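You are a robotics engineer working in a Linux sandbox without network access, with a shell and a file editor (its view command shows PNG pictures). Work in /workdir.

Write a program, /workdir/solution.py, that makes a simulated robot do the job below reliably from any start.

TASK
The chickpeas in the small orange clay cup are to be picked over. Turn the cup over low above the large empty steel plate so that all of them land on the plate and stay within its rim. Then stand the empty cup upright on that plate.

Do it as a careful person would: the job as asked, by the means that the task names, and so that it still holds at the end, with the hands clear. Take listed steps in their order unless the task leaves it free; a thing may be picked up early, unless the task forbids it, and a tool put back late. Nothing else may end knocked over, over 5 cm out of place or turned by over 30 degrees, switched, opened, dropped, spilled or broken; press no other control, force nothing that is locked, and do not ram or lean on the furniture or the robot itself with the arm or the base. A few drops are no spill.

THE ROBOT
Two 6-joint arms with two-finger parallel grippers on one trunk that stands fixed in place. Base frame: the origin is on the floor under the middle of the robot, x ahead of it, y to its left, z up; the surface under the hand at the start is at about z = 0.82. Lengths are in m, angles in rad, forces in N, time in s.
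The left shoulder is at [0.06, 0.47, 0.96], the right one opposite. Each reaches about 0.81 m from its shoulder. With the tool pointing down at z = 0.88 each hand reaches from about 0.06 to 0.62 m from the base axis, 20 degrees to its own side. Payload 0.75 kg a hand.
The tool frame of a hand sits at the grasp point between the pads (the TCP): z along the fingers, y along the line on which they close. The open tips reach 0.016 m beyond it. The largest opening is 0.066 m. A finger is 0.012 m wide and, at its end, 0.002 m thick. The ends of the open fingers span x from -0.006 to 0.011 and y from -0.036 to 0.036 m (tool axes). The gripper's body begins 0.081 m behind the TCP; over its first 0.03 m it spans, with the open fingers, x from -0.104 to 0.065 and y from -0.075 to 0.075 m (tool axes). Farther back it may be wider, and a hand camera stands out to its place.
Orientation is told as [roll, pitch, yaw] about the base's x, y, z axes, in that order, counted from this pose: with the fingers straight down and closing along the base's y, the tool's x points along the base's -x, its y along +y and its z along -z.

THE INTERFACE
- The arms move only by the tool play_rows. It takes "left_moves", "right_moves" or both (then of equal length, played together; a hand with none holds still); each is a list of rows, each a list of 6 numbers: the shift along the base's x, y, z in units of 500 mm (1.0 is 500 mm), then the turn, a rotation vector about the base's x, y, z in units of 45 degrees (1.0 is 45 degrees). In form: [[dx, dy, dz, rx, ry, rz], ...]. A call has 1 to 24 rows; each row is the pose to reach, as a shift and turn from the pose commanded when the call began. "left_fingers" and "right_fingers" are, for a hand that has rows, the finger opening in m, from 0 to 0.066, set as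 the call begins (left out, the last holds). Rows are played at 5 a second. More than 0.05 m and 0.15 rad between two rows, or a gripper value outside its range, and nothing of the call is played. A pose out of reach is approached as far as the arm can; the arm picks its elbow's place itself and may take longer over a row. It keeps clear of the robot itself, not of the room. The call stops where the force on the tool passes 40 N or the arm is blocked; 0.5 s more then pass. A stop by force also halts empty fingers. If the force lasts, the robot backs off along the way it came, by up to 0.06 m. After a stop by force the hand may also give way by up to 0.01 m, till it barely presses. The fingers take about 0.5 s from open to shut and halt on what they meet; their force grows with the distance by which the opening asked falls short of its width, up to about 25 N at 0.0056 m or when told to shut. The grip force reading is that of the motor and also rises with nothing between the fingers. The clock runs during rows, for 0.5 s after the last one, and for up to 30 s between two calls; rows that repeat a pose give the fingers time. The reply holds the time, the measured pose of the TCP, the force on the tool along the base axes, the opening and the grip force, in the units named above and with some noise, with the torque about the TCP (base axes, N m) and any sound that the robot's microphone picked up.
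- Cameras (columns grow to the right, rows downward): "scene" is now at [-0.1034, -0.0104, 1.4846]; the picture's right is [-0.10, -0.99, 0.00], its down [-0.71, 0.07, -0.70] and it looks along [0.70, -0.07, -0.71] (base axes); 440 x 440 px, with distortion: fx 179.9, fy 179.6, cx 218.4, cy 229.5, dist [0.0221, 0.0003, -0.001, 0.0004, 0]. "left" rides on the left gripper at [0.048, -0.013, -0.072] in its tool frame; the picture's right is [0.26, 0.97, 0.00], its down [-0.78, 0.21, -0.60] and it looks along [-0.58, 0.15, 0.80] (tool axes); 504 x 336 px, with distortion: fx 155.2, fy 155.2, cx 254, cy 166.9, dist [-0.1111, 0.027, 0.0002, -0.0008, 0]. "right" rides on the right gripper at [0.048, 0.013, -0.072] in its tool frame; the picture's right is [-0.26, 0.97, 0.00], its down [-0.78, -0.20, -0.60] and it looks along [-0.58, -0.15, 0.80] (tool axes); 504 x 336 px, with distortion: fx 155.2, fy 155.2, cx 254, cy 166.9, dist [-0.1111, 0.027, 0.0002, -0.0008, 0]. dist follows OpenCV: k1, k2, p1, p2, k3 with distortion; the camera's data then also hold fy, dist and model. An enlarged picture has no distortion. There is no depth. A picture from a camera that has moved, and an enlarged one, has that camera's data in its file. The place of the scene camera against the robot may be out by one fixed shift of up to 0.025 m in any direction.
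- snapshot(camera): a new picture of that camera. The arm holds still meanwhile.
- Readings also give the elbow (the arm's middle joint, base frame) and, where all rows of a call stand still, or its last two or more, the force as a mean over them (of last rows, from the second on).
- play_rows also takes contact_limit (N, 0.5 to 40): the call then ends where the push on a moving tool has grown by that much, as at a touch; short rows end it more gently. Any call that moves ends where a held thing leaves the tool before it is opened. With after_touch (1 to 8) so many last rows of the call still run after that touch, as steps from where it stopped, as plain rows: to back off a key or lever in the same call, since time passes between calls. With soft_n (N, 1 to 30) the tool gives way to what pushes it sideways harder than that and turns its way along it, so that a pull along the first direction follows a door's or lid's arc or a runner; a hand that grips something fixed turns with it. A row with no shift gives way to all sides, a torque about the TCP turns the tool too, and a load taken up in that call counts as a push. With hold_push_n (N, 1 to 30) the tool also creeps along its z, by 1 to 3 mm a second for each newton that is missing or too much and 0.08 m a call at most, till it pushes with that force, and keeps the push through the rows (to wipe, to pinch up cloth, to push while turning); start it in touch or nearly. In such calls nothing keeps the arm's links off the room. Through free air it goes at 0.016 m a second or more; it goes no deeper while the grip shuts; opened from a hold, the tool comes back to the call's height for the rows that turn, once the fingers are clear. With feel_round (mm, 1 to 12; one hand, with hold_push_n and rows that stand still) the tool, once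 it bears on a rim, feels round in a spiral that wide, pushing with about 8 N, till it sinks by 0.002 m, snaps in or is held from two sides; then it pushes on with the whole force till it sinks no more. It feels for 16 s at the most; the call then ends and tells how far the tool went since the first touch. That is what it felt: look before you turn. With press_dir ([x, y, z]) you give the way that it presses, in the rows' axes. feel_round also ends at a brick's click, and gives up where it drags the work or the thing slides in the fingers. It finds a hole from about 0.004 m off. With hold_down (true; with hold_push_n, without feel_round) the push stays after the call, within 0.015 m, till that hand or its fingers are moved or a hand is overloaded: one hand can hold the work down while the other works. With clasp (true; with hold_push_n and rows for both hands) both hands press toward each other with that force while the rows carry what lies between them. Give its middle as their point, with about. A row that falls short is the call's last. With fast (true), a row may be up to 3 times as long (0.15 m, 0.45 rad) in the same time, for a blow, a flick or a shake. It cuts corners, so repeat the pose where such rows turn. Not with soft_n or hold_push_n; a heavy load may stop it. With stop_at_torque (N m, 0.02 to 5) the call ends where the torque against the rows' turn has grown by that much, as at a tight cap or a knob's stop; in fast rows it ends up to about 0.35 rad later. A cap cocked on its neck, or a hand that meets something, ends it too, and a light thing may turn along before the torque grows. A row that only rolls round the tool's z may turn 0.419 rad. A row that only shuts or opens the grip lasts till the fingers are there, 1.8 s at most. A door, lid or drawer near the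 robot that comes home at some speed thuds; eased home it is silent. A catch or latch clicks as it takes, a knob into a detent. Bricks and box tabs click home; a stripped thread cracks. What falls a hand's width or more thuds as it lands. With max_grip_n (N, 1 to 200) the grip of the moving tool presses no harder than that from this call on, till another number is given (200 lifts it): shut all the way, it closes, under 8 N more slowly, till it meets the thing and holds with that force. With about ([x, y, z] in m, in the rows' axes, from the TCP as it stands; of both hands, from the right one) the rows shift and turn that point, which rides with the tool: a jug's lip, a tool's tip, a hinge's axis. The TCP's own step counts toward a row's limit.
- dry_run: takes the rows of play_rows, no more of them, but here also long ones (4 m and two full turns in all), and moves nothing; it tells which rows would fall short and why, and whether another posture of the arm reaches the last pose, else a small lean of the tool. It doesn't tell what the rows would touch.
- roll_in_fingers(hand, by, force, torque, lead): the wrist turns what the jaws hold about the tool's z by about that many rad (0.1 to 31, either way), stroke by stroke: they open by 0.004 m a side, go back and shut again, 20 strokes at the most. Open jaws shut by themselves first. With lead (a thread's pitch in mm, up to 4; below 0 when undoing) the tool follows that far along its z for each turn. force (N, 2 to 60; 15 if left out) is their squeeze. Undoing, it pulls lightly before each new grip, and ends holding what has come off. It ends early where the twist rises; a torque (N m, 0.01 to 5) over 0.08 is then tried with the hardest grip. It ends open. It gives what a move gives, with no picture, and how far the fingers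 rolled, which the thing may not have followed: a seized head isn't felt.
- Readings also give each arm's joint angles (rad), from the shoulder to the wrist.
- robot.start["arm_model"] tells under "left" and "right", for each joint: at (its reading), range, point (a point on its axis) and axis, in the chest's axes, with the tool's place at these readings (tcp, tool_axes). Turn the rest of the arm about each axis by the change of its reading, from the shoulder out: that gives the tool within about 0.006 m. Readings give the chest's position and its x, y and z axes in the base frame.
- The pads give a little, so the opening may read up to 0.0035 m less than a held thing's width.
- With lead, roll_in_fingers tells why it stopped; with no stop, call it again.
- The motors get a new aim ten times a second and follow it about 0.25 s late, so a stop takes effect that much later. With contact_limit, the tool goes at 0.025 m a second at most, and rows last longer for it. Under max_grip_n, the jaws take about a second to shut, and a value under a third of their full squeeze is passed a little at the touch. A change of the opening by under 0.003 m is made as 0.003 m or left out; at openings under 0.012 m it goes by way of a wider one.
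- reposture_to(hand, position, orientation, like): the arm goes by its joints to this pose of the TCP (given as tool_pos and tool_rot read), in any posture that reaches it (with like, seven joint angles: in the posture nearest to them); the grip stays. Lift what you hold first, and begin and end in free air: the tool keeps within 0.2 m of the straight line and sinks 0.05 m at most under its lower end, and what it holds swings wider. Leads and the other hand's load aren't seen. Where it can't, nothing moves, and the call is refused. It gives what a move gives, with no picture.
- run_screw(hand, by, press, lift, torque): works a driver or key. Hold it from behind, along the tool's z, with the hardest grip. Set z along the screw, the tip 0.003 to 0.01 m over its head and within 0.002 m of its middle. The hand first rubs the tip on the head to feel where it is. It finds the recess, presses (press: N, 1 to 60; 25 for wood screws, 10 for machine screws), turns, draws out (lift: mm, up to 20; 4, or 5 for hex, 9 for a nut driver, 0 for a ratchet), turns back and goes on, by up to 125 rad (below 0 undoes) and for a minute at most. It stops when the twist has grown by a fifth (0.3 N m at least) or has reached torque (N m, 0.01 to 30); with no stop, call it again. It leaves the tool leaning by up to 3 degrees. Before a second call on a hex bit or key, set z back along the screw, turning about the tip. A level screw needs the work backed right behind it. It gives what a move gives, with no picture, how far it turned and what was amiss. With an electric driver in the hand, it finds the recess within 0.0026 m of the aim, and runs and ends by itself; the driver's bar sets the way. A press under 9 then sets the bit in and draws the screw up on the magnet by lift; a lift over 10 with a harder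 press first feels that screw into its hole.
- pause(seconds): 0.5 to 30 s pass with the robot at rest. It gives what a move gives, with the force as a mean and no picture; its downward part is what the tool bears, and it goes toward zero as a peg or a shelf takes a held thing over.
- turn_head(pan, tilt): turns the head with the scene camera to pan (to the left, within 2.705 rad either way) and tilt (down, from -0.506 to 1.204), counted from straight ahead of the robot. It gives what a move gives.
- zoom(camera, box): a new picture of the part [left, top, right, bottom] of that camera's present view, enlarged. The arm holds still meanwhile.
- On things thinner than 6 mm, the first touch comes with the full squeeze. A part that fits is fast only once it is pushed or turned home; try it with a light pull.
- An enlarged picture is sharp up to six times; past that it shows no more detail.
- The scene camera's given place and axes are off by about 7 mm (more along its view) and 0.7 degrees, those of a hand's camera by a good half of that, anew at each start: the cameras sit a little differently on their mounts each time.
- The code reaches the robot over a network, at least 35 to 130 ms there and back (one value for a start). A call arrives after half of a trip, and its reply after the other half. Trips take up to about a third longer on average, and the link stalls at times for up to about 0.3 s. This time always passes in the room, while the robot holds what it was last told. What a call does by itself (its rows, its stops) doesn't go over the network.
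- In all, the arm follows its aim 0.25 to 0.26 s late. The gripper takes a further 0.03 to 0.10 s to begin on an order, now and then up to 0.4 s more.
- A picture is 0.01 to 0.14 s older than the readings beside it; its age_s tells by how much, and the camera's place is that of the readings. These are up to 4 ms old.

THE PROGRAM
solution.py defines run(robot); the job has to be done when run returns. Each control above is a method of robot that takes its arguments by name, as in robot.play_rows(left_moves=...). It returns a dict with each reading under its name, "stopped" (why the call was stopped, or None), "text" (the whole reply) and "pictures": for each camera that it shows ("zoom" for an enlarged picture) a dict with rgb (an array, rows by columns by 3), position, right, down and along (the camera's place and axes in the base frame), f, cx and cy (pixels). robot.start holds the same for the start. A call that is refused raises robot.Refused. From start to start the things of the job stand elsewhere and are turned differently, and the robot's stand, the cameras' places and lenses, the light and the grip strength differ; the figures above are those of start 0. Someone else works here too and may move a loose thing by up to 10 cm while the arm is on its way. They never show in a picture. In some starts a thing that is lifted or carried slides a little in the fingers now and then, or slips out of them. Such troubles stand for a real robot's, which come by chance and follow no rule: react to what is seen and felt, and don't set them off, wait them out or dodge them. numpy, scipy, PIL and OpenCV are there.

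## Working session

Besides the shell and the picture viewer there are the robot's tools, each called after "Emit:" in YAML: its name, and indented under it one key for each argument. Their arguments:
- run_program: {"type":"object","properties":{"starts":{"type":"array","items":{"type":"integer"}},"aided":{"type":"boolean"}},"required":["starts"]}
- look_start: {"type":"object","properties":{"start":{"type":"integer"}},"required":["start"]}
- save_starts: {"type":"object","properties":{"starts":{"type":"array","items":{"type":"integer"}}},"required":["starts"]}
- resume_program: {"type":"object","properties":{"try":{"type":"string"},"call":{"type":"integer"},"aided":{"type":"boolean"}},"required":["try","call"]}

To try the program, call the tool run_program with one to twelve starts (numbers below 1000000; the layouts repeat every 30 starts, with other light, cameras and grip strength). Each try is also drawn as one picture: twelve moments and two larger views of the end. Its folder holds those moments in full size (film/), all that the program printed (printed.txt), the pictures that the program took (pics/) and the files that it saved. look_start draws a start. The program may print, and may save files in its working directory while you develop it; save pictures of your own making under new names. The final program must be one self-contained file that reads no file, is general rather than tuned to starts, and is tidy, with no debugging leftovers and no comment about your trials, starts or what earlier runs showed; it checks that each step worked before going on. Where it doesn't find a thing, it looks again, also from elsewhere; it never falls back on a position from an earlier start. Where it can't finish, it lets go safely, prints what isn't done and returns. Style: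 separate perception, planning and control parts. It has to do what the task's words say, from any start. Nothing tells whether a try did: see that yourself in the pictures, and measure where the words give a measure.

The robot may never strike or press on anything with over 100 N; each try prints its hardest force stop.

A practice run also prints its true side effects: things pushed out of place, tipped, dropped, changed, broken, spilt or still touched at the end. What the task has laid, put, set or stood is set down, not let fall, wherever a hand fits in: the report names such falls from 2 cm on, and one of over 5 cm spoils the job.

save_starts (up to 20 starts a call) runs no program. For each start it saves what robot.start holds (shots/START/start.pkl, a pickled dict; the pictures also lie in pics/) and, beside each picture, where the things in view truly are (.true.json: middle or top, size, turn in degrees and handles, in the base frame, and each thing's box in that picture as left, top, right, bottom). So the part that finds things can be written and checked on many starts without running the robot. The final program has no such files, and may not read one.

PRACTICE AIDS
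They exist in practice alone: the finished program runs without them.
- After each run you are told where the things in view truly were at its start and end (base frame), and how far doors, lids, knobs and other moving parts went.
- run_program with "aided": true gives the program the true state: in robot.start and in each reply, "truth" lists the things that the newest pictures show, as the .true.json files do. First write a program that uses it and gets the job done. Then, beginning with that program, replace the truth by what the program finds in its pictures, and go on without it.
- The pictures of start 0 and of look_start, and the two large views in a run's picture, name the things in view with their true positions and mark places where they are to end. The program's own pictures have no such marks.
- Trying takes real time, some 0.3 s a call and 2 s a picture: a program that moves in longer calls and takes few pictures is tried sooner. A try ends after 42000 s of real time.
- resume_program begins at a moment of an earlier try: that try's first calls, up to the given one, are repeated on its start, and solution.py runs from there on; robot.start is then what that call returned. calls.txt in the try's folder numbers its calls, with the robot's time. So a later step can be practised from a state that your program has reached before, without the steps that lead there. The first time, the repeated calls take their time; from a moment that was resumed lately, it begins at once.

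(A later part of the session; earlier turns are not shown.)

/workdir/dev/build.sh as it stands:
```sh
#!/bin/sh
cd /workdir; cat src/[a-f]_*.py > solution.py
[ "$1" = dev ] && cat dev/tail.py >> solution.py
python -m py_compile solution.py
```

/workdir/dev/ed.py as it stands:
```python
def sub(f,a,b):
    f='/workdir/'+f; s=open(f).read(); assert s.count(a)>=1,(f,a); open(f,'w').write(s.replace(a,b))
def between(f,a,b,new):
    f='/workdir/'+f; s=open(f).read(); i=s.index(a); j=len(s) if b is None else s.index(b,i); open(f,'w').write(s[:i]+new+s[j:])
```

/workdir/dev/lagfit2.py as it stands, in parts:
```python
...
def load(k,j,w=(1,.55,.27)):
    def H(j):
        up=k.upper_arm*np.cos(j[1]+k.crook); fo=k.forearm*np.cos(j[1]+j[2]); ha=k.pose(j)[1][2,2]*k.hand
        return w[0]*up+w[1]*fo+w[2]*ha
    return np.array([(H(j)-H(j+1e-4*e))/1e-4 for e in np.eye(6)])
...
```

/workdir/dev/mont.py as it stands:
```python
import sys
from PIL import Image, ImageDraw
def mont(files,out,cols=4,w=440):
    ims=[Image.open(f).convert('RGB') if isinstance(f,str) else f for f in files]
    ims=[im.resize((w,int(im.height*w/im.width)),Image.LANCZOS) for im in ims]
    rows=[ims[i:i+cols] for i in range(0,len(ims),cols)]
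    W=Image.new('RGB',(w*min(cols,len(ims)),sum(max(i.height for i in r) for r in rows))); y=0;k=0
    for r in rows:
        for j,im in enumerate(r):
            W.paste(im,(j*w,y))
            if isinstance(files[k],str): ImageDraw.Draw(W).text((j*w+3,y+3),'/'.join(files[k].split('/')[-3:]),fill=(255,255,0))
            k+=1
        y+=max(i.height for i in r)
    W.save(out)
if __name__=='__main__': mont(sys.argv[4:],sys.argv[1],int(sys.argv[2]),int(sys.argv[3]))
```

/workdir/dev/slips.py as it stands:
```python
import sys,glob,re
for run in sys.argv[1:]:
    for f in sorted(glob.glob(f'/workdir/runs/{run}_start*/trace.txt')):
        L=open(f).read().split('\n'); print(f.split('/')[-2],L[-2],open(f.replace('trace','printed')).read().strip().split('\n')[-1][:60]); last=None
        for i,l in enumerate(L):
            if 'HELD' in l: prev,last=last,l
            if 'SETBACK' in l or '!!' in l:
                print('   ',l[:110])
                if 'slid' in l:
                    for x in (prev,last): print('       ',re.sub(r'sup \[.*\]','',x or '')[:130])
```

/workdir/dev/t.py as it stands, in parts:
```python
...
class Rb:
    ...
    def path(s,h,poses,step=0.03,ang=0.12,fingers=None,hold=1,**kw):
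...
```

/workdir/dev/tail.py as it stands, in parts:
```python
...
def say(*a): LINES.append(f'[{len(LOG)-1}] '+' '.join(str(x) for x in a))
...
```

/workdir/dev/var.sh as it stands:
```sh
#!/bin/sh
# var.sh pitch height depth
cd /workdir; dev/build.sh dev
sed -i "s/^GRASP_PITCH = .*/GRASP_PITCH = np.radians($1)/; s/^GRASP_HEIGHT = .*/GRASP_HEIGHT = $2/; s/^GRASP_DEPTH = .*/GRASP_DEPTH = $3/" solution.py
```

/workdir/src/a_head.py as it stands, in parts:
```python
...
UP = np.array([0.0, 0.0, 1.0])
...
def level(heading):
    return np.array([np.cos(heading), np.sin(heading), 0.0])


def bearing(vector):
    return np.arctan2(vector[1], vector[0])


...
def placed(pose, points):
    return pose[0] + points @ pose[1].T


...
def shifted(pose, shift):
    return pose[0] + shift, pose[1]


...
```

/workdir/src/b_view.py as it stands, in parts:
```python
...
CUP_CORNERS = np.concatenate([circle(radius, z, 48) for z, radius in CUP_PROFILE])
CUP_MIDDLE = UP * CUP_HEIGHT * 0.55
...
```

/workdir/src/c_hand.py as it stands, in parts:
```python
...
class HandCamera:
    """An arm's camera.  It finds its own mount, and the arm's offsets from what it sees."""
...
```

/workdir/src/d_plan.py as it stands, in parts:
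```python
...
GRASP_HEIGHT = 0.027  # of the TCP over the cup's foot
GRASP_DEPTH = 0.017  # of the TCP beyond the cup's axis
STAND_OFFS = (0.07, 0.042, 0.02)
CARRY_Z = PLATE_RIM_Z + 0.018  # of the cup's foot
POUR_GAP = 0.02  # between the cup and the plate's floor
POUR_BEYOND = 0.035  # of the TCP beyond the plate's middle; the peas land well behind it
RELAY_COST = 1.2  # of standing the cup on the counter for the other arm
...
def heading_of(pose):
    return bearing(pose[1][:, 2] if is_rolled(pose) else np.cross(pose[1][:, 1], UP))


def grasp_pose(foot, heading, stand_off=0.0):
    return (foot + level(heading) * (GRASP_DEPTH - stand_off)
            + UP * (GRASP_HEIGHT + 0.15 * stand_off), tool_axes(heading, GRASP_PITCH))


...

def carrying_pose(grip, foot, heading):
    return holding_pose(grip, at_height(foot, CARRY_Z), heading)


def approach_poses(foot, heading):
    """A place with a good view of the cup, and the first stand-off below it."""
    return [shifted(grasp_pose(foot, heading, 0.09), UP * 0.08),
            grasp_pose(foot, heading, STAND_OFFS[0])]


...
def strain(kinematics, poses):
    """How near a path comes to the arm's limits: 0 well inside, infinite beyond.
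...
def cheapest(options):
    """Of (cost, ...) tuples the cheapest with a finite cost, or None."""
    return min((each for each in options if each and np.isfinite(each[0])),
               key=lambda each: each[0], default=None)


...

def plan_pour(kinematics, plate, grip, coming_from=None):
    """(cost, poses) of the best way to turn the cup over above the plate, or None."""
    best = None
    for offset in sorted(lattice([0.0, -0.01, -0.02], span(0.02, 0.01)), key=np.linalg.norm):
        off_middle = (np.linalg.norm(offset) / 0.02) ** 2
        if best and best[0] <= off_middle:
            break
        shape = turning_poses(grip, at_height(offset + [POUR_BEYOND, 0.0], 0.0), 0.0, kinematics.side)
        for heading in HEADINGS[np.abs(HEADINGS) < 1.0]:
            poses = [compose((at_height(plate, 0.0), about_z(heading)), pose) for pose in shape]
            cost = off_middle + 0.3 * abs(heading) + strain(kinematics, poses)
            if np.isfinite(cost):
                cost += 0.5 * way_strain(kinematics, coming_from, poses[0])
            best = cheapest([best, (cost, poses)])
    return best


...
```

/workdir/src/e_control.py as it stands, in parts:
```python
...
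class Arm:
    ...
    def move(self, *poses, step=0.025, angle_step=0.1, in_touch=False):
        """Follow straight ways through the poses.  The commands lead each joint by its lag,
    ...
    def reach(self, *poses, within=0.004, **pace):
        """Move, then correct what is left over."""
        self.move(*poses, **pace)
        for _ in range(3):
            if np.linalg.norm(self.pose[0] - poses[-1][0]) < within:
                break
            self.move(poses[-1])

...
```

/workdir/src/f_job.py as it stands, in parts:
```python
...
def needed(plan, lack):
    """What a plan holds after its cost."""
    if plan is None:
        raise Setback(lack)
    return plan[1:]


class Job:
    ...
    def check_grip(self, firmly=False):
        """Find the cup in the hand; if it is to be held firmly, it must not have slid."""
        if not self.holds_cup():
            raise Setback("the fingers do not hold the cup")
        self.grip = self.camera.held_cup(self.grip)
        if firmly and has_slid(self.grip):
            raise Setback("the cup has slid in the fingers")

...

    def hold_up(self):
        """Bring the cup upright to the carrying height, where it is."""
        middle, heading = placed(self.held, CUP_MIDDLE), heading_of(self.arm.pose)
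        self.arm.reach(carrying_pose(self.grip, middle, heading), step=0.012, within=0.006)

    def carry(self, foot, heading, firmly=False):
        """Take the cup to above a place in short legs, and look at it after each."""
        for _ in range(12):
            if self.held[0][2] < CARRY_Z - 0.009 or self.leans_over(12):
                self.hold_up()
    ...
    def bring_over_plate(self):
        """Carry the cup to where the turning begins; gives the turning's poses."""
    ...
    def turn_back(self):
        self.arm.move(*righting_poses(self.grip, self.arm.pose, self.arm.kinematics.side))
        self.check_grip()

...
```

```bash
cd /workdir && python dev/slips.py 024; grep -n "" runs/024_start12/trace.txt | sed -n '/hold_up/,$p' | head -30 | cut -c1-220; for s in 43 31 37; do grep HELD runs/024_start$s/trace.txt | sed 's/sup \[.*\]//' | head -8 | cut -c1-120; echo; done
```

```text
024_start12 [63] end t=30.9 Not done: pouring all the chickpeas onto the plate, standing
    [33] SETBACK the cup has slid in the fingers
        [30]   HELD t=26.5 mid(f,l,up) [-1.  -0.4 -1. ] pitch 41.3 side -0.8 gap 0.0537  tilt 2 1.2s
        [33]   HELD t=30.9 mid(f,l,up) [  1.9   0.7 -33.2] pitch 74.2 side -0.7 gap 0.0556  tilt 33 1.1s
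    [36] SETBACK a pose is out of the left arm's reach
    [39] SETBACK a pose is out of the left arm's reach
    [42] SETBACK a pose is out of the left arm's reach
    [45] SETBACK a pose is out of the left arm's reach
    [48] SETBACK a pose is out of the left arm's reach
    [51] SETBACK a pose is out of the left arm's reach
    [54] SETBACK a pose is out of the left arm's reach
    [57] SETBACK a pose is out of the left arm's reach
    [60] SETBACK a pose is out of the left arm's reach
    [63] SETBACK a pose is out of the left arm's reach
    [63] SETBACK a pose is out of the left arm's reach
024_start18 [137] end t=161.1 Done.
    [34] SETBACK the cup has slid in the fingers
        [32]   HELD t=31.3 mid(f,l,up) [-1.1 -0.2  0.7] pitch 41.0 side 0.7 gap 0.0565  tilt 1 0.9s
        [34]   HELD t=35.2 mid(f,l,up) [ -2.7   0.  -17.9] pitch 40.1 side 0.0 gap 0.0583  tilt 1 0.9s
024_start19 [183] end t=216.3 Done.
    [74] SETBACK the cup has slid in the fingers
        [72]   HELD t=77.4 mid(f,l,up) [-1.2  0.9  0. ] pitch 41.2 side -1.5 gap 0.0566  tilt 2 1.3s
        [74]   HELD t=80.4 mid(f,l,up) [ -1.8   0.1 -17.6] pitch 42.8 side 0.3 gap 0.0581  tilt 2 1.3s
024_start31 [93] end t=124.5 Done.
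024_start37 [144] end t=180.6 Done.
024_start43 [95] end t=116.5 Done.
38:[30] == hold_up t=26.5
39:[31]   move t=29.9 left [502. -61. 892.] err(f,l,z) [ 0.3  0.1 -7.7] ang [ 0.4  0.3 -0.2] bend 0.69 str 0.934 gap 0.0556 F [10.7, -18.0, -6.0] lag2 [3.3 1.6]
40:[32]   move t=30.9 left [502. -61. 899.] err(f,l,z) [ 0.6  0.4 -0.5] ang [-0.2  0.1  0.1] bend 0.69 str 0.934 gap 0.0556 F [9.5, -14.9, -7.9] lag2 [4.8 3.2]
41:[33]   HELD t=30.9 mid(f,l,up) [  1.9   0.7 -33.2] pitch 74.2 side -0.7 gap 0.0556 sup [None, None, 1.0, 1.0, 1.0, None] tilt 33 1.1s
42:[33] SETBACK the cup has slid in the fingers
43:[33] == free_hand t=30.9
44:[33] == put_down t=30.9
45:[34]   HELD t=30.9 mid(f,l,up) [  2.    0.7 -33.2] pitch 74.3 side -0.7 gap 0.0556 sup [1.0, 1.0, 1.0, 1.0, 0.86, 1.0] tilt 33 0.8s
46:[35]     fit ('0.78', array([487.6, 180.1, 846. ]), 'tilt 0.0') 0.2s
47:[36]     fit ('0.77', array([487.4, 179.9, 846. ]), 'tilt 0.0') 0.1s
48:[36]  plan_rest 1.0 ('4.51', array([467.4, 145.2, 824. ]), '-1.4') 0.3s
49:[36] == carry t=30.9
50:[36] == hold_up t=30.9
51:[36] SETBACK a pose is out of the left arm's reach
52:[36] == free_hand t=30.9
53:[36] == put_down t=30.9
54:[37]   HELD t=30.9 mid(f,l,up) [  2.    0.7 -33.3] pitch 74.2 side -0.7 gap 0.0556 sup [1.0, 1.0, 1.0, 1.0, 0.88, 1.0] tilt 33 1.1s
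55:[38]     fit ('0.76', array([487.6, 180. , 846. ]), 'tilt 0.0') 0.2s
56:[39]     fit ('0.77', array([487.4, 179.9, 846. ]), 'tilt 0.0') 0.1s
57:[39]  plan_rest 1.0 ('4.51', array([467.4, 145.3, 824. ]), '-1.4') 0.2s
58:[39] == carry t=30.9
59:[39] == hold_up t=30.9
60:[39] SETBACK a pose is out of the left arm's reach
61:[39] == free_hand t=30.9
62:[39] == put_down t=30.9
63:[40]   HELD t=30.9 mid(f,l,up) [  2.    0.7 -33.3] pitch 74.3 side -0.6 gap 0.0556 sup [1.0, 1.0, 1.0, 1.0, 0.85, 1.0] tilt 33 1.1s
64:[41]     fit ('0.75', array([487.7, 180. , 846. ]), 'tilt 0.0') 0.2s
65:[42]     fit ('0.76', array([487.5, 179.9, 846. ]), 'tilt 0.0') 0.1s
66:[42]  plan_rest 1.0 ('4.51', array([467.5, 145.2, 824. ]), '-1.4') 0.2s
67:[42] == carry t=30.9
[30]   HELD t=27.1 mid(f,l,up) [-1.8  0.6  0.5] pitch 40.5 side 0.6 gap 0.0538  tilt 1 1.5s
[32]   HELD t=30.3 mid(f,l,up) [-2.   0.6  0.5] pitch 41.6 side 0.8 gap 0.0538  tilt 1 1.2s
[36]   HELD t=34.0 mid(f,l,up) [-1.9  0.7  0.6] pitch 41.2 side 0.5 gap 0.0538  tilt 0 1.1s
[38]   HELD t=36.9 mid(f,l,up) [-1.9  0.6  0.7] pitch 42.0 side 0.5 gap 0.0538  tilt 1 1.4s
[40]   HELD t=40.1 mid(f,l,up) [-1.9  0.6  0.7] pitch 42.2 side 0.4 gap 0.0538  tilt 0 1.1s
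[45]   HELD t=47.4 mid(f,l,up) [-2.1  0.9  0.8] pitch 42.0 side 0.7 gap 0.0538  tilt 66 1.1s
[51]   HELD t=58.0 mid(f,l,up) [-2.2  0.7  0.9] pitch 42.6 side 0.3 gap 0.0538  tilt 135 0.9s
[55]   HELD t=70.4 mid(f,l,up) [-2.4  1.2  1.1] pitch 43.4 side -0.3 gap 0.0528  tilt 1 1.1s

[30]   HELD t=31.1 mid(f,l,up) [-1.5 -0.6 -0.3] pitch 39.9 side -1.0 gap 0.0542  tilt 1 1.5s
[32]   HELD t=34.3 mid(f,l,up) [-1.8 -0.6 -0.3] pitch 40.8 side -0.8 gap 0.0544  tilt 1 1.3s
[36]   HELD t=39.8 mid(f,l,up) [-1.8 -0.6 -0.4] pitch 40.8 side -0.6 gap 0.0544  tilt 1 1.1s
[38]   HELD t=42.8 mid(f,l,up) [-1.8 -0.4 -0.4] pitch 40.7 side -0.5 gap 0.0544  tilt 1 1.1s
[40]   HELD t=45.8 mid(f,l,up) [-2.8 -1.1  0.2] pitch 42.0 side 0.7 gap 0.0531  tilt 2 1.0s
[42]   HELD t=48.6 mid(f,l,up) [-2.9 -1.2  0.3] pitch 42.4 side 0.2 gap 0.0533  tilt 1 1.1s
[47]   HELD t=55.6 mid(f,l,up) [-2.7 -1.1  0.5] pitch 41.7 side 0.2 gap 0.0531  tilt 66 1.1s
[53]   HELD t=66.5 mid(f,l,up) [-3.1 -1.2  0.4] pitch 42.4 side 0.7 gap 0.0531  tilt 136 1.0s

[32]   HELD t=32.7 mid(f,l,up) [-1.2 -0.1  1.1] pitch 40.4 side 0.6 gap 0.0562  tilt 1 1.2s
[34]   HELD t=35.7 mid(f,l,up) [-1.2 -0.   1.2] pitch 40.6 side 0.6 gap 0.0562  tilt 0 1.1s
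[36]   HELD t=39.0 mid(f,l,up) [-1.1 -0.1  1.2] pitch 40.5 side 0.4 gap 0.0562  tilt 1 1.3s
[38]   HELD t=42.1 mid(f,l,up) [-1.2  0.   1.1] pitch 40.9 side 0.5 gap 0.0562  tilt 1 1.2s
[41]   HELD t=46.1 mid(f,l,up) [-1. -0.  1.] pitch 40.5 side 0.4 gap 0.0562  tilt 1 1.2s
[44]   HELD t=50.4 mid(f,l,up) [-0.9 -0.1  1.1] pitch 39.7 side 0.2 gap 0.0562  tilt 0 1.3s
[78]   HELD t=85.7 mid(f,l,up) [-1.3 -0.3  2.1] pitch 40.3 side 0.5 gap 0.0524  tilt 0 1.4s
[80]   HELD t=88.8 mid(f,l,up) [-1.5 -0.4  2.1] pitch 40.8 side 0.2 gap 0.0524  tilt 0 1.3s
```

```bash
cd /workdir
cat > /tmp/e.py <<'EOF'
import sys; sys.path.insert(0,'dev')
from ed import *
sub('src/d_plan.py','def plan_pour(','''def plan_hold(kinematics, grip, middle, heading):
    """(cost, pose) for carrying the cup where it is, or as near to that as is in reach."""
    inward = level(bearing(kinematics.shoulder - middle))
    poses = {back: carrying_pose(grip, middle + inward * back, heading)
             for back in np.arange(0.0, 0.25, 0.01)}
    return cheapest((200 * back + strain(kinematics, [pose]), pose) for back, pose in poses.items())


def plan_pour(''')
between('src/f_job.py','    def hold_up','    def carry','''    def hold_up(self):
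        """Lift the cup to the carrying height and hold it upright."""
        pose, held = self.arm.pose, self.held
        upright, = needed(plan_hold(self.arm.kinematics, self.grip, placed(held, CUP_MIDDLE),
                                    heading_of(pose)), "the cup cannot be held upright")
        rise = max(0.0, CARRY_Z - placed(held, CUP_CORNERS)[:, 2].min())
        self.arm.reach(shifted(pose, UP * rise), upright, step=0.012, within=0.006)

''')
sub('src/d_plan.py','GRASP_DEPTH = 0.017','GRASP_DEPTH = 0.007')
sub('src/d_plan.py','STAND_OFFS = (0.07, 0.042, 0.02)','STAND_OFFS = (0.06, 0.032, 0.014)')
sub('src/d_plan.py','POUR_BEYOND = 0.035','POUR_BEYOND = 0.025')
sub('src/d_plan.py','grasp_pose(foot, heading, 0.09)','grasp_pose(foot, heading, 0.08)')
EOF
python /tmp/e.py; dev/build.sh dev
```

```text
(no output)
```

Emit:
run_program:
  starts: [43,31,37,12,18,19]

```text
start 43: the program ran to its end; ended at 123 s after 100 calls; force stops 0; side effects: none; picture: runs/025_start43/film.png
truly, at the start (base frame, m): clay cup middle [0.474, -0.218, 0.855], turned 143.0 degrees; thali plate middle [0.413, 0.023, 0.833], turned -3.0 degrees; puri press lid middle [0.551, -0.39, 0.857], turned to -0.0 degrees (shut 0.0, open 105.0); hand mill crank middle [0.64, 0.216, 0.898], turned to -0.0 degrees (shut 0.0, open 360.0)
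truly, at the end (base frame, m): clay cup middle [0.452, 0.052, 0.859], turned 178.0 degrees; thali plate middle [0.413, 0.023, 0.833], turned -3.0 degrees; dough ball middle [0.45, -0.64, 0.839]; puri press lid middle [0.551, -0.39, 0.857], turned to -0.0 degrees (shut 0.0, open 105.0); thali plate middle [0.45, -0.67, 0.833], turned 180.0 degrees; dough ball middle [0.45, -0.7, 0.839]
truly, parts that move: puri press lid turns from 0 (shut) to 105 (open) degrees: -0 at the start, -0 to -0 on the way, -0 at the end; hand mill crank turns from 0 (shut) to 360 (open) degrees: -0 at the start, -0 to -0 on the way, -0 at the end; churn paddle turns from 0 (shut) to 360 (open) degrees: -0 at the start, -0 to -0 on the way, -0 at the end; churn crank turns from 0 (shut) to 360 (open) degrees: -0 at the start, -0 to -0 on the way, -0 at the end; churn head slides from 0 (shut) to 140 (open) mm: -0 at the start, -0 to -0 on the way, -0 at the end; utensil drawer slides from 0 (shut) to 336 (open) mm: 0 at the start, 0 to 0 on the way, 0 at the end; masala drawer slides from 0 (shut) to 336 (open) mm: 0 at the start, 0 to 0 on the way, 0 at the end
Done.

start 31: the program ran to its end; ended at 127 s after 96 calls; force stops 0; side effects: none; picture: runs/025_start31/film.png
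truly, at the start (base frame, m): clay cup middle [0.446, -0.247, 0.855], turned 70.0 degrees; thali plate middle [0.439, 0.072, 0.833], turned 84.0 degrees; puri press lid middle [0.551, -0.34, 0.857], turned to -0.0 degrees (shut 0.0, open 105.0)
truly, at the end (base frame, m): clay cup middle [0.49, 0.042, 0.859], turned 133.0 degrees; thali plate middle [0.439, 0.072, 0.833], turned 84.0 degrees; dough ball middle [0.45, -0.59, 0.839]; thali plate middle [0.45, -0.62, 0.833], turned -180.0 degrees; dough ball middle [0.45, -0.65, 0.839]; puri press lid middle [0.551, -0.34, 0.857], turned to -0.0 degrees (shut 0.0, open 105.0)
truly, parts that move: puri press lid turns from 0 (shut) to 105 (open) degrees: -0 at the start, -0 to -0 on the way, -0 at the end; churn crank turns from 0 (shut) to 360 (open) degrees: -0 at the start, -0 to -0 on the way, -0 at the end; churn paddle turns from 0 (shut) to 360 (open) degrees: -0 at the start, -0 to -0 on the way, -0 at the end; churn head slides from 0 (shut) to 140 (open) mm: -0 at the start, -0 to -0 on the way, -0 at the end; utensil drawer slides from 0 (shut) to 336 (open) mm: 0 at the start, 0 to 0 on the way, 0 at the end; hand mill crank turns from 0 (shut) to 360 (open) degrees: -0 at the start, -0 to -0 on the way, -0 at the end; masala drawer slides from 0 (shut) to 336 (open) mm: 0 at the start, 0 to 0 on the way, 0 at the end
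Done.

start 37: the program ran to its end; ended at 185 s after 146 calls; force stops 0; side effects: none; picture: runs/025_start37/film.png
truly, at the start (base frame, m): clay cup middle [0.413, -0.181, 0.855], turned -95.0 degrees; thali plate middle [0.408, 0.293, 0.833], turned 2.0 degrees; hand mill crank middle [0.64, 0.316, 0.898], turned to -0.0 degrees (shut 0.0, open 360.0); puri press lid middle [0.551, -0.29, 0.857], turned to -0.0 degrees (shut 0.0, open 105.0)
truly, at the end (base frame, m): clay cup middle [0.448, 0.28, 0.859], turned -44.0 degrees; thali plate middle [0.408, 0.293, 0.833], turned 2.0 degrees; dough ball middle [0.45, -0.54, 0.839]; thali plate middle [0.45, -0.57, 0.833], turned 180.0 degrees; dough ball middle [0.45, -0.6, 0.839]; puri press lid middle [0.551, -0.29, 0.857], turned to -0.0 degrees (shut 0.0, open 105.0); hand mill crank middle [0.64, 0.316, 0.898], turned to -0.0 degrees (shut 0.0, open 360.0)
truly, parts that move: hand mill crank turns from 0 (shut) to 360 (open) degrees: -0 at the start, -0 to -0 on the way, -0 at the end; puri press lid turns from 0 (shut) to 105 (open) degrees: -0 at the start, -0 to -0 on the way, -0 at the end; utensil drawer slides from 0 (shut) to 336 (open) mm: 0 at the start, 0 to 0 on the way, 0 at the end; churn paddle turns from 0 (shut) to 360 (open) degrees: -0 at the start, -0 to -0 on the way, -0 at the end; churn crank turns from 0 (shut) to 360 (open) degrees: -0 at the start, -0 to -0 on the way, -0 at the end; churn head slides from 0 (shut) to 140 (open) mm: -0 at the start, -0 to -0 on the way, -0 at the end; masala drawer slides from 0 (shut) to 336 (open) mm: 0 at the start, 0 to 0 on the way, 0 at the end
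Done.

start 12: the program ran to its end; ended at 120 s after 98 calls; force stops 0; side effects: none; picture: runs/025_start12/film.png
truly, at the start (base frame, m): clay cup middle [0.466, -0.072, 0.855], turned -42.0 degrees; thali plate middle [0.484, 0.164, 0.833], turned 178.0 degrees; hand mill crank middle [0.69, 0.316, 0.898], turned to -0.0 degrees (shut 0.0, open 360.0); puri press lid middle [0.601, -0.29, 0.857], turned to -0.0 degrees (shut 0.0, open 105.0)
truly, at the end (base frame, m): clay cup middle [0.516, 0.153, 0.859], turned -25.0 degrees; thali plate middle [0.484, 0.164, 0.833], turned 178.0 degrees; dough ball middle [0.5, -0.54, 0.839]; thali plate middle [0.5, -0.57, 0.833], turned 180.0 degrees; dough ball middle [0.5, -0.6, 0.839]; puri press lid middle [0.601, -0.29, 0.857], turned to -0.0 degrees (shut 0.0, open 105.0)
truly, parts that move: hand mill crank turns from 0 (shut) to 360 (open) degrees: -0 at the start, -0 to -0 on the way, -0 at the end; puri press lid turns from 0 (shut) to 105 (open) degrees: -0 at the start, -0 to -0 on the way, -0 at the end; churn paddle turns from 0 (shut) to 360 (open) degrees: -0 at the start, -0 to -0 on the way, -0 at the end; churn head slides from 0 (shut) to 140 (open) mm: -0 at the start, -0 to -0 on the way, -0 at the end; masala drawer slides from 0 (shut) to 336 (open) mm: 0 at the start, 0 to 0 on the way, 0 at the end; churn crank turns from 0 (shut) to 360 (open) degrees: -0 at the start, -0 to -0 on the way, -0 at the end; utensil drawer slides from 0 (shut) to 336 (open) mm: 0 at the start, 0 to 0 on the way, 0 at the end
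Done.

start 18: the program ran to its end; ended at 167 s after 139 calls; force stops 0; side effects: none; picture: runs/025_start18/film.png
truly, at the start (base frame, m): clay cup middle [0.487, -0.163, 0.855], turned 65.0 degrees; thali plate middle [0.491, 0.123, 0.833], turned 172.0 degrees; puri press lid middle [0.601, -0.29, 0.857], turned to -0.0 degrees (shut 0.0, open 105.0)
truly, at the end (base frame, m): clay cup middle [0.522, 0.094, 0.859], turned 111.0 degrees; thali plate middle [0.491, 0.123, 0.833], turned 172.0 degrees; dough ball middle [0.5, -0.54, 0.839]; thali plate middle [0.5, -0.57, 0.833], turned 180.0 degrees; dough ball middle [0.5, -0.6, 0.839]; puri press lid middle [0.601, -0.29, 0.857], turned to -0.0 degrees (shut 0.0, open 105.0)
truly, parts that move: puri press lid turns from 0 (shut) to 105 (open) degrees: -0 at the start, -0 to -0 on the way, -0 at the end; utensil drawer slides from 0 (shut) to 336 (open) mm: 0 at the start, 0 to 0 on the way, 0 at the end; churn crank turns from 0 (shut) to 360 (open) degrees: -0 at the start, -0 to -0 on the way, -0 at the end; churn paddle turns from 0 (shut) to 360 (open) degrees: -0 at the start, -0 to -0 on the way, -0 at the end; churn head slides from 0 (shut) to 140 (open) mm: -0 at the start, -0 to -0 on the way, -0 at the end; hand mill crank turns from 0 (shut) to 360 (open) degrees: -0 at the start, -0 to -0 on the way, -0 at the end; masala drawer slides from 0 (shut) to 336 (open) mm: 0 at the start, 0 to 0 on the way, 0 at the end
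Done.

start 19: the program ran to its end; ended at 175 s after 136 calls; force stops 0; side effects: none; picture: runs/025_start19/film.png
truly, at the start (base frame, m): clay cup middle [0.431, -0.129, 0.855], turned -6.0 degrees; thali plate middle [0.427, 0.16, 0.833], turned -17.0 degrees; puri press lid middle [0.551, -0.29, 0.857], turned to -0.0 degrees (shut 0.0, open 105.0)
truly, at the end (base frame, m): clay cup middle [0.486, 0.16, 0.859], turned -10.0 degrees; thali plate middle [0.427, 0.16, 0.833], turned -17.0 degrees; dough ball middle [0.45, -0.54, 0.839]; thali plate middle [0.45, -0.57, 0.833], turned 180.0 degrees; dough ball middle [0.45, -0.6, 0.839]; puri press lid middle [0.551, -0.29, 0.857], turned to -0.0 degrees (shut 0.0, open 105.0); hand mill crank middle [0.64, 0.316, 0.898], turned to -0.0 degrees (shut 0.0, open 360.0)
truly, parts that move: puri press lid turns from 0 (shut) to 105 (open) degrees: -0 at the start, -0 to -0 on the way, -0 at the end; hand mill crank turns from 0 (shut) to 360 (open) degrees: -0 at the start, -0 to -0 on the way, -0 at the end; churn crank turns from 0 (shut) to 360 (open) degrees: -0 at the start, -0 to -0 on the way, -0 at the end; churn paddle turns from 0 (shut) to 360 (open) degrees: -0 at the start, -0 to -0 on the way, -0 at the end; utensil drawer slides from 0 (shut) to 336 (open) mm: 0 at the start, 0 to 0 on the way, 0 at the end; churn head slides from 0 (shut) to 140 (open) mm: -0 at the start, -0 to -0 on the way, -0 at the end; masala drawer slides from 0 (shut) to 336 (open) mm: 0 at the start, 0 to 0 on the way, 0 at the end
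Done.
```

```bash
cd /workdir && python dev/slips.py 025; cat > dev/held.py <<'EOF'
import sys,glob,re
for run in sys.argv[1:]:
    for f in sorted(glob.glob(f'/workdir/runs/{run}_start*/trace.txt')):
        out=[]
        for l in open(f):
            if '== pick_up' in l: out.append('|')
            m=re.search(r'HELD.*\[(.*)\] pitch (\S+) side (\S+) gap (\S+)',l)
            if m:
                v=[float(x) for x in m[1].split()]; s='%.0f,%.0f/%.0f/%.0f'%(v[0]+0.,v[2]+0.,float(m[2]),float(m[4])*1000)
                cur=(v[0],v[2],float(m[2])/2,float(m[4])*1000)
                if out[-1]=='|' or max(abs(a-b) for a,b in zip(cur,last))>1.5: out.append(s); last=cur
        print(f.split('/')[-2],' '.join(out))
EOF
python dev/held.py 025
```

```text
025_start12 [98] end t=118.2 Done.
025_start18 [139] end t=165.2 Done.
025_start19 [136] end t=172.2 Done.
025_start31 [96] end t=124.8 Done.
025_start37 [146] end t=182.4 Done.
025_start43 [100] end t=121.5 Done.
025_start12 | -2,-1/43/52 -3,2/44/52 -1,7/33/51 0,10/36/50 0,9/41/50
025_start18 | -3,0/46/55 | -1,-1/42/53 -2,2/45/52 -3,2/50/52 -4,5/54/50
025_start19 | -2,-0/44/56 -1,0/40/56 | -1,-0/40/56 -2,0/45/56 -1,-0/39/56 -2,0/45/56 -1,-0/40/56 -4,1/45/55
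025_start31 | -1,-3/39/56 -2,-2/41/55 -4,-1/44/55 -4,1/43/52 -5,6/46/51
025_start37 | -2,-1/40/56 -3,-1/43/56 | -2,0/39/55 -3,1/42/54 -2,2/39/54 -3,1/43/54
025_start43 | -2,-1/44/54 -0,-1/41/54 -1,-1/44/54 -2,2/44/52
```

```bash
cd /workdir && cat > dev/gf.py <<'EOF'
import sys,glob,pickle
for run in sys.argv[1:]:
  for f in sorted(glob.glob(f'/workdir/runs/{run}_start*/log.pkl')):
    LOG,F=pickle.load(open(f,'rb')); out=[]
    for i,(n,k,r) in enumerate(LOG):
        if 'left_finger_gap' in r and i:
            for s in('left','right'):
                if r[s+'_finger_gap']<0.064: out.append('%.0f/%.1f'%(r[s+'_grasp_force'],r[s+'_finger_gap']*1000))
    print(f.split('/')[-2],' '.join(out))
EOF
python dev/gf.py 024 025; grep "HELD\|==" runs/025_start12/trace.txt | sed 's/sup \[.*\]//' | cut -c1-120
```

```text
024_start12 25/53.7 25/55.6 25/55.6
024_start18 28/56.5 27/56.5 27/58.3 27/58.3 27/58.3 27/58.3 26/56.9 27/56.9 27/56.9 27/56.9 27/56.9 27/56.9 27/56.9 27/56.9 27/56.9 27/56.9 27/56.9 25/56.5 25/56.5 25/56.5 25/56.5 26/55.1 27/55.1 27/55.1 26/55.1 27/55.1 26/55.1
024_start19 34/56.2 33/56.2 32/56.2 33/56.2 33/56.2 33/56.4 33/56.4 33/56.6 32/58.1 33/58.3 33/58.1 33/58.1 33/56.4 33/56.4 33/55.1 33/55.1 33/55.1 33/55.1 32/55.1 32/55.1 33/54.9 33/54.9 33/54.9 33/54.9 28/53.6 28/53.6 28/53.6 28/53.6 28/53.6 27/53.6 28/53.6 28/53.6 27/53.6 27/53.4
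024_start31 27/54.2 27/54.4 27/54.4 27/54.4 24/53.1 24/53.3 24/53.1 24/53.1 24/53.1 24/53.1 24/53.1 27/51.7 26/51.7 26/51.7 24/50.8 23/50.4 23/50.4 22/50.0 22/50.0 22/50.0 22/50.0
024_start37 33/56.2 33/56.2 34/56.2 33/56.2 33/56.2 33/56.2 33/56.2 33/56.2 33/52.4 33/52.4 33/52.4 33/52.4 34/52.4 33/52.4 33/52.4 33/52.4 33/52.4 33/52.4 33/52.4 33/52.4 33/52.4 32/52.4 33/52.4 33/52.4 32/52.4 33/52.4 30/51.7 30/51.7 30/51.7 30/51.7 30/51.7
024_start43 28/53.8 28/53.8 28/53.8 28/53.8 28/53.8 28/53.8 28/53.8 27/53.8 28/53.8 27/53.8 28/53.8 28/53.8 25/52.8 25/52.8 25/52.8 25/52.8 23/51.8 23/51.8 23/51.8 24/51.8 23/51.8 23/51.8
025_start12 25/52.4 25/52.4 25/52.4 25/52.1 24/52.1 24/52.1 24/52.1 23/51.8 24/51.8 22/51.3 21/51.0 21/51.0 21/51.0 20/51.0 21/50.8 21/50.8 21/50.8 20/50.8 21/50.8 25/50.2 25/50.2 24/50.2 24/50.2 25/50.2
025_start18 27/55.4 27/55.4 27/55.4 27/55.4 28/55.4 27/55.4 27/52.6 27/52.6 27/52.6 27/52.6 26/52.2 27/52.2 24/51.5 24/51.5 25/51.5 24/51.5 24/51.5 24/51.5 24/51.5 24/51.5 27/50.4 26/50.4 27/50.4 27/50.4 26/50.4 26/50.4 26/50.4 27/50.4
025_start19 33/55.7 33/55.9 32/55.9 33/55.9 33/55.9 33/55.9 33/55.9 33/55.9 33/56.0 33/56.0 33/56.0 33/55.9 33/55.9 33/55.9 32/55.9 33/55.9 33/55.9 33/55.9 33/55.9 33/55.9 33/55.9 33/55.9 33/55.9 33/55.9 30/55.1 30/54.9 30/54.9 30/54.9
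025_start31 27/56.5 25/55.4 25/55.6 25/55.6 23/55.1 23/55.1 23/55.1 26/53.8 25/53.8 24/53.3 26/52.0 27/52.0 26/52.0 26/52.0 26/52.0 26/52.0 26/52.0 22/50.8 22/50.8 23/50.8 23/50.8 23/50.8
025_start37 32/55.9 34/55.9 30/55.1 30/55.1 31/55.1 31/55.5 31/55.5 33/55.1 29/54.0 31/54.3 31/54.3 30/54.3 29/54.3 30/54.0 30/54.0 29/54.0 30/54.0 29/54.0 30/54.0 30/54.0 29/54.0 30/54.0 30/54.0 30/54.0 30/54.0 30/54.0 30/54.0 30/54.0 30/54.0 29/54.0
025_start43 28/54.5 28/54.5 28/54.5 28/54.5 28/54.5 28/54.5 25/53.5 25/53.5 25/53.5 25/53.5 24/53.5 25/53.5 24/53.5 25/53.5 24/53.5 28/52.1 28/52.1 28/52.1 26/51.8 26/51.8 27/51.8 26/51.8 26/51.8
[0] == do t=0.0
[0] == free_hand t=0.0
[0] == survey t=0.0
[9] == attempt t=4.6
[9] == look_at_plate t=4.6
[14] == pick_up t=10.5
[30]   HELD t=26.0 mid(f,l,up) [-2.3 -0.7 -0.6] pitch 42.8 side 0.6 gap 0.0524  tilt 3 1.4s
[30] == hold_up t=26.0
[33]   HELD t=30.2 mid(f,l,up) [-2.3 -0.6 -0.7] pitch 42.7 side 0.6 gap 0.0524  tilt 0 1.2s
[33] == pour t=30.2
[33] == bring_over_plate t=30.2
[35] == carry t=30.2
[35] == leans_over t=30.2
[37]   HELD t=34.1 mid(f,l,up) [-2.9 -0.4  0.2] pitch 44.3 side 0.4 gap 0.0521  tilt 2 1.2s
[37] == leans_over t=34.1
[39]   HELD t=37.0 mid(f,l,up) [-2.7 -0.4  0.3] pitch 44.5 side 0.6 gap 0.0521  tilt 1 1.1s
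[39] == leans_over t=37.0
[41]   HELD t=40.0 mid(f,l,up) [-2.6 -0.3  0.4] pitch 44.6 side 0.4 gap 0.0521  tilt 0 1.2s
[41] == plate_has_moved t=40.0
[46]   HELD t=47.0 mid(f,l,up) [-3.   0.3  1.8] pitch 44.3 side 1.5 gap 0.0518  tilt 63 1.1s
[46] == plate_has_moved t=47.0
[52]   HELD t=57.5 mid(f,l,up) [-0.8  0.5  6.8] pitch 32.7 side 2.0 gap 0.051  tilt 145 1.2s
[52] == leans_over t=57.5
[52] == turn_back t=57.5
[56]   HELD t=70.2 mid(f,l,up) [-0.1  0.3  6.9] pitch 34.6 side 1.8 gap 0.051  tilt 3 1.0s
[56] == stand_on_plate t=70.2
[56] == carry t=70.2
[56] == leans_over t=70.2
[58]   HELD t=72.8 mid(f,l,up) [-0.1  0.4  6.9] pitch 34.1 side 2.1 gap 0.0508  tilt 3 1.1s
[58] == leans_over t=72.8
[60]   HELD t=75.6 mid(f,l,up) [-0.2  0.4  6.9] pitch 34.1 side 1.9 gap 0.0508  tilt 1 0.9s
[60] == leans_over t=75.6
[62]   HELD t=78.2 mid(f,l,up) [-0.2  0.3  6.8] pitch 33.9 side 1.6 gap 0.0508  tilt 0 0.9s
[65] == carry t=78.2
[65] == leans_over t=78.2
[67]   HELD t=81.5 mid(f,l,up) [-0.2  0.3  6.8] pitch 34.1 side 1.8 gap 0.0508  tilt 2 1.0s
[67] == leans_over t=81.5
[69]   HELD t=84.3 mid(f,l,up) [-0.1  0.4  6.9] pitch 35.1 side 1.7 gap 0.0508  tilt 1 1.2s
[69] == leans_over t=84.3
[71]   HELD t=87.3 mid(f,l,up) [0.4 0.4 9.5] pitch 35.5 side 0.8 gap 0.0502  tilt 1 1.2s
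[71] == plate_has_moved t=87.3
[73] == set_down t=87.3
[75]   HELD t=90.5 mid(f,l,up) [0.2 0.2 9.4] pitch 40.7 side -2.4 gap 0.0502  tilt 6 1.2s
[75] == leans_over t=90.5
[77]   HELD t=92.9 mid(f,l,up) [0.2 0.1 9.5] pitch 40.8 side -2.6 gap 0.0502  tilt 0 1.5s
[77] == leans_over t=92.9
[80]   HELD t=97.4 mid(f,l,up) [-0.4  0.   9. ] pitch 40.4 side -2.9 gap 0.0502  tilt 1 1.4s
[80] == leans_over t=97.4
[80] == release t=97.4
[84] == look_inside t=104.1
[90] == free_hand t=115.0
[90] == survey t=115.0
```

```bash
cd /workdir && cp solution.py /tmp/sol_keep.py && for s in 43 12 18 31; do grep -m1 HELD runs/025_start$s/trace.txt | cut -c1-60;  grep -m1 "move t" runs/025_start$s/trace.txt | cut -c1-40; done; cat > solution.py <<'EOF'
import numpy as np
def cup(r):
    for t in r.get('truth') or []:
        if 'cup' in str(t.get('name')): return t['centre'],t['tilt']
def run(robot):
    s='right' if robot.start.get('right_finger_gap',1)<0.064 else 'left'
    def show(r): print(r['t'],r[s+'_finger_gap'],r[s+'_grasp_force'],r[s+'_tool_pos'],cup(robot.snapshot(camera=s)))
    show(robot.start)
    show(robot.play_rows(**{s+'_moves':[[0,0,0.098,0,0,0],[0,0,0.128,0,0,0]]}))
    for i in range(3): show(robot.pause(seconds=0.5))
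EOF
```

```text
[34]   HELD t=29.7 mid(f,l,up) [-1.7  1.  -1.3] pitch 44.1 s
[10]   move t=10.6 right [ 337.  -52. 10
[30]   HELD t=26.0 mid(f,l,up) [-2.3 -0.7 -0.6] pitch 42.8 s
[10]   move t=10.5 left [ 407.  225. 103
[30]   HELD t=28.6 mid(f,l,up) [-3.3 -0.3  0.3] pitch 46.5 s
[10]   move t=11.7 right [ 364.  -42. 10
[32]   HELD t=30.7 mid(f,l,up) [-0.7 -0.5 -2.7] pitch 39.3 s
[10]   move t=11.6 right [ 363.  -45. 10
```

Emit:
resume_program:
  try: "025_start43"
  call: 29
  aided: true

```text
start 43: the program ran to its end; ended at 31 s after 9 calls; force stops 0; side effects: none; picture: runs/026_start43/film.png
truly, at the start (base frame, m): clay cup middle [0.474, -0.218, 0.855], turned 143.0 degrees; thali plate middle [0.413, 0.023, 0.833], turned -3.0 degrees; puri press lid middle [0.551, -0.39, 0.857], turned to -0.0 degrees (shut 0.0, open 105.0); hand mill crank middle [0.64, 0.216, 0.898], turned to -0.0 degrees (shut 0.0, open 360.0)
truly, at the end (base frame, m): clay cup middle [0.474, -0.218, 0.855], turned 143.0 degrees; thali plate middle [0.413, 0.023, 0.833], turned -3.0 degrees; utensil drawer middle [0.493, -0.25, 0.679], slid to 0.0 (shut 0.0, open 0.336); puri press lid middle [0.551, -0.39, 0.857], turned to -0.0 degrees (shut 0.0, open 105.0); churn paddle middle [0.7, -0.05, 0.889], turned to -0.0 degrees (shut 0.0, open 360.0); churn pot middle [0.7, -0.05, 0.906], turned 180.0 degrees; churn crank middle [0.73, -0.104, 1.022], turned to -0.0 degrees (shut 0.0, open 360.0); churn head middle [0.752, -0.05, 1.066], slid to -0.0 (shut 0.0, open 0.14); dough ball middle [0.45, -0.64, 0.839]
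truly, parts that move: puri press lid turns from 0 (shut) to 105 (open) degrees: -0 at the start, -0 to -0 on the way, -0 at the end; hand mill crank turns from 0 (shut) to 360 (open) degrees: -0 at the start, -0 to -0 on the way, -0 at the end; churn paddle turns from 0 (shut) to 360 (open) degrees: -0 at the start, -0 to -0 on the way, -0 at the end; churn crank turns from 0 (shut) to 360 (open) degrees: -0 at the start, -0 to -0 on the way, -0 at the end; churn head slides from 0 (shut) to 140 (open) mm: -0 at the start, -0 to -0 on the way, -0 at the end; utensil drawer slides from 0 (shut) to 336 (open) mm: 0 at the start, 0 to 0 on the way, 0 at the end
26.7 0.066 0.1 [0.2917, 0.4497, 1.1252] ([0.474, -0.218, 0.855], 0)
27.7 0.066 0.0 [0.2899, 0.4498, 1.1904] ([0.474, -0.218, 0.855], 0)
28.8 0.066 0.1 [0.2903, 0.4499, 1.1911] ([0.474, -0.218, 0.855], 0)
29.9 0.066 0.1 [0.2903, 0.4499, 1.1914] ([0.474, -0.218, 0.855], 0)
31.1 0.066 0.1 [0.2904, 0.4499, 1.1916] ([0.474, -0.218, 0.855], 0)
```

Emit:
resume_program:
  try: "025_start12"
  call: 29
  aided: true

```text
start 12: the program ran to its end; ended at 30 s after 9 calls; force stops 0; side effects: clay cup is still touched; picture: runs/027_start12/film.png
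truly, at the start (base frame, m): clay cup middle [0.466, -0.072, 0.855], turned -42.0 degrees; thali plate middle [0.484, 0.164, 0.833], turned 178.0 degrees; hand mill crank middle [0.69, 0.316, 0.898], turned to -0.0 degrees (shut 0.0, open 360.0); puri press lid middle [0.601, -0.29, 0.857], turned to -0.0 degrees (shut 0.0, open 105.0)
truly, at the end (base frame, m): clay cup middle [0.468, -0.069, 0.889], turned -42.0 degrees; thali plate middle [0.484, 0.164, 0.833], turned 178.0 degrees; utensil drawer middle [0.543, -0.15, 0.679], slid to 0.0 (shut 0.0, open 0.336); puri press lid middle [0.601, -0.29, 0.857], turned to -0.0 degrees (shut 0.0, open 105.0); churn paddle middle [0.75, 0.05, 0.889], turned to -0.0 degrees (shut 0.0, open 360.0); churn pot middle [0.75, 0.05, 0.906], turned 180.0 degrees; churn crank middle [0.78, -0.004, 1.022], turned to -0.0 degrees (shut 0.0, open 360.0); dough ball middle [0.5, -0.54, 0.839]; thali plate middle [0.5, -0.57, 0.833], turned 180.0 degrees; dough ball middle [0.5, -0.6, 0.839]; churn head middle [0.802, 0.05, 1.066], slid to -0.0 (shut 0.0, open 0.14); hand mill crank middle [0.69, 0.316, 0.898], turned to -0.0 degrees (shut 0.0, open 360.0)
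truly, parts that move: hand mill crank turns from 0 (shut) to 360 (open) degrees: -0 at the start, -0 to -0 on the way, -0 at the end; puri press lid turns from 0 (shut) to 105 (open) degrees: -0 at the start, -0 to -0 on the way, -0 at the end; churn paddle turns from 0 (shut) to 360 (open) degrees: -0 at the start, -0 to -0 on the way, -0 at the end; churn head slides from 0 (shut) to 140 (open) mm: -0 at the start, -0 to -0 on the way, -0 at the end; masala drawer slides from 0 (shut) to 336 (open) mm: 0 at the start, 0 to 0 on the way, 0 at the end; churn crank turns from 0 (shut) to 360 (open) degrees: -0 at the start, -0 to -0 on the way, -0 at the end; utensil drawer slides from 0 (shut) to 336 (open) mm: 0 at the start, 0 to 0 on the way, 0 at the end
26.0 0.0524 24.9 [0.483, -0.057, 0.8435] ([0.466, -0.071, 0.856], 1)
27.0 0.0524 24.9 [0.4824, -0.0554, 0.8741] ([0.468, -0.069, 0.887], 2)
28.1 0.0524 25.2 [0.4827, -0.056, 0.8753] ([0.468, -0.069, 0.888], 2)
29.2 0.0524 25.1 [0.4826, -0.0558, 0.876] ([0.468, -0.069, 0.888], 2)
30.3 0.0524 24.6 [0.4829, -0.0561, 0.8765] ([0.468, -0.069, 0.889], 2)
```

```bash
cd /workdir && python dev/lk.py 025 4 390 43,31,37,12,18,19:-9,-8 && for s in 43 12; do sed -n '/look_inside/,/free_hand/p' runs/025_start$s/trace.txt | cut -c1-150; done
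```

```text
[86] == look_inside t=106.7
[86]  plan_look_inside -1.0 0.34 0.0s
[89]   move t=115.9 right [456.  76. 951.] err(f,l,z) [-0.2  0.1  5.5] ang [ 1.  -0.2 -0.2] bend 0.56 str 0.898 gap 0.0657 F [-9.6, -20.4, -0.3] lag2 
[90]     fit ('0.93', array([434.4,  62.7, 822.7]), 'tilt 0.6') 0.2s
[92]   move t=118.0 right [ 380.   24. 1026.] err(f,l,z) [ 0.2 -0.2 -0.2] ang [-0.2 -0.  -0.4] bend 0.65 str 0.813 gap 0.0657 F [9.4, 16.9, 0.4] lag2 
[92] == free_hand t=118.0
[84] == look_inside t=104.1
[84]  plan_look_inside 1.0 0.00 0.0s
[87]   move t=113.0 left [552. 173. 946.] err(f,l,z) [-2.1 -0.8  0.1] ang [ 0.2 -0.1 -0. ] bend 0.64 str 0.768 gap 0.0659 F [-13.6, 10.0, 0.6] lag2 [-
[88]     fit ('0.99', array([527.8, 172.2, 822. ]), 'tilt 0.1') 0.1s
[90]   move t=115.0 left [ 465.  172. 1026.] err(f,l,z) [ 2.6 -1.8 -0. ] ang [ 0.1 -0.2 -0. ] bend 0.83 str 0.719 gap 0.0659 F [12.9, -12.4, -1.8] lag
[90] == free_hand t=115.0
```

View /workdir/pics/a.png

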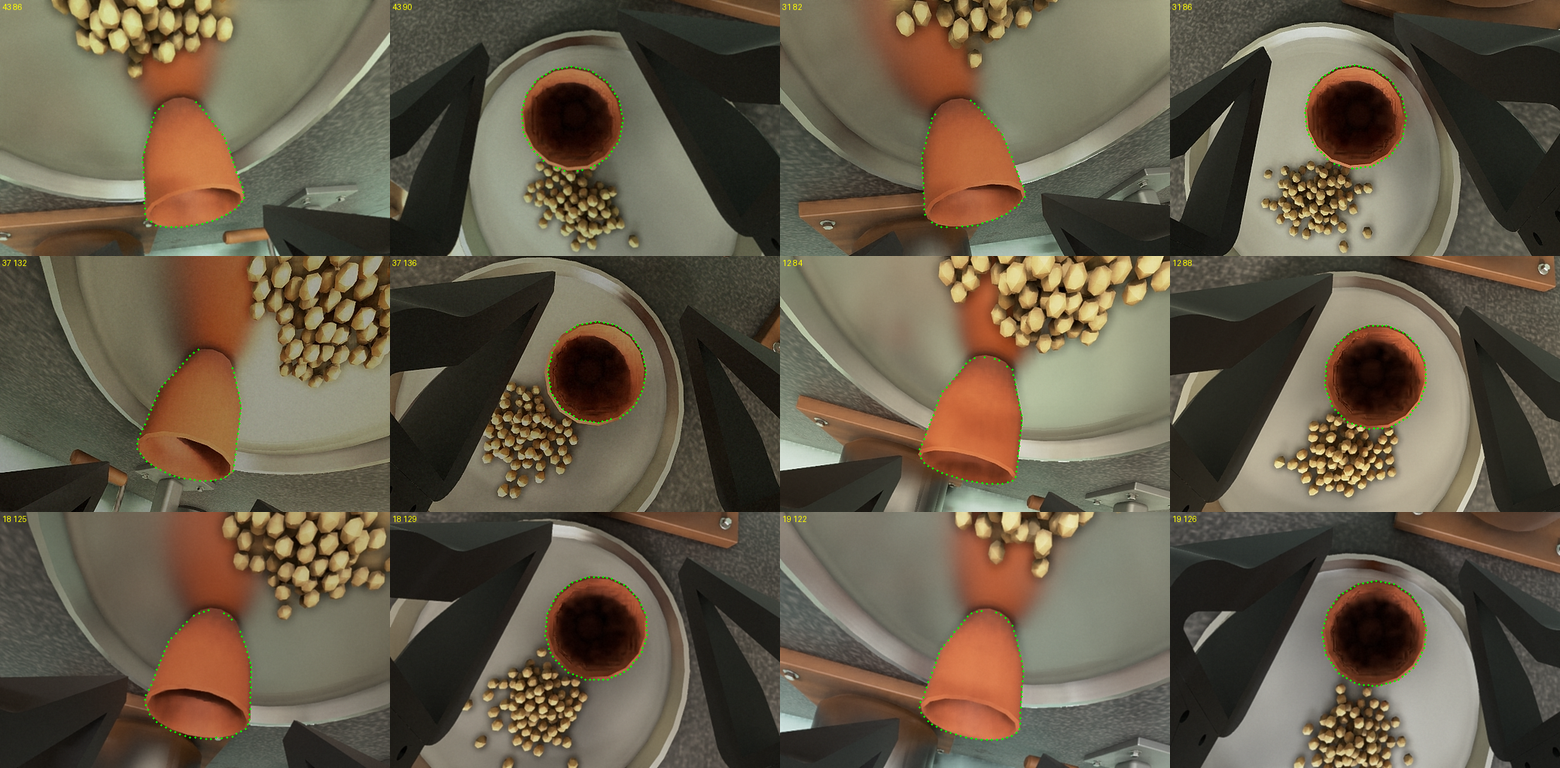

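```bash
cd /workdir && dev/var.sh 40 0.030 0.009 && cat >> solution.py <<'EOF'

_tp=turning_poses
def _pour(self):
    poses=self.bring_over_plate()
    n=15+self.turns*3 if self.arm.side=='right' else 14+self.turns
    self.arm.reach(*poses[:7]); self.arm.move(*poses[7:min(n,18)],angle_step=0.07)
    self.turns+=1; self.poured=True; self.check_grip(); self.turn_back()
Job.pour=_pour; Job.MOST_TURNS=2
_sp=HandCamera.sees_peas_in_cup
N=[0]
def _s(s,g): _sp(s,g); say('INSIDE'); N[0]+=1; return N[0]<2
HandCamera.sees_peas_in_cup=_s
EOF
```

```text
(no output)
```

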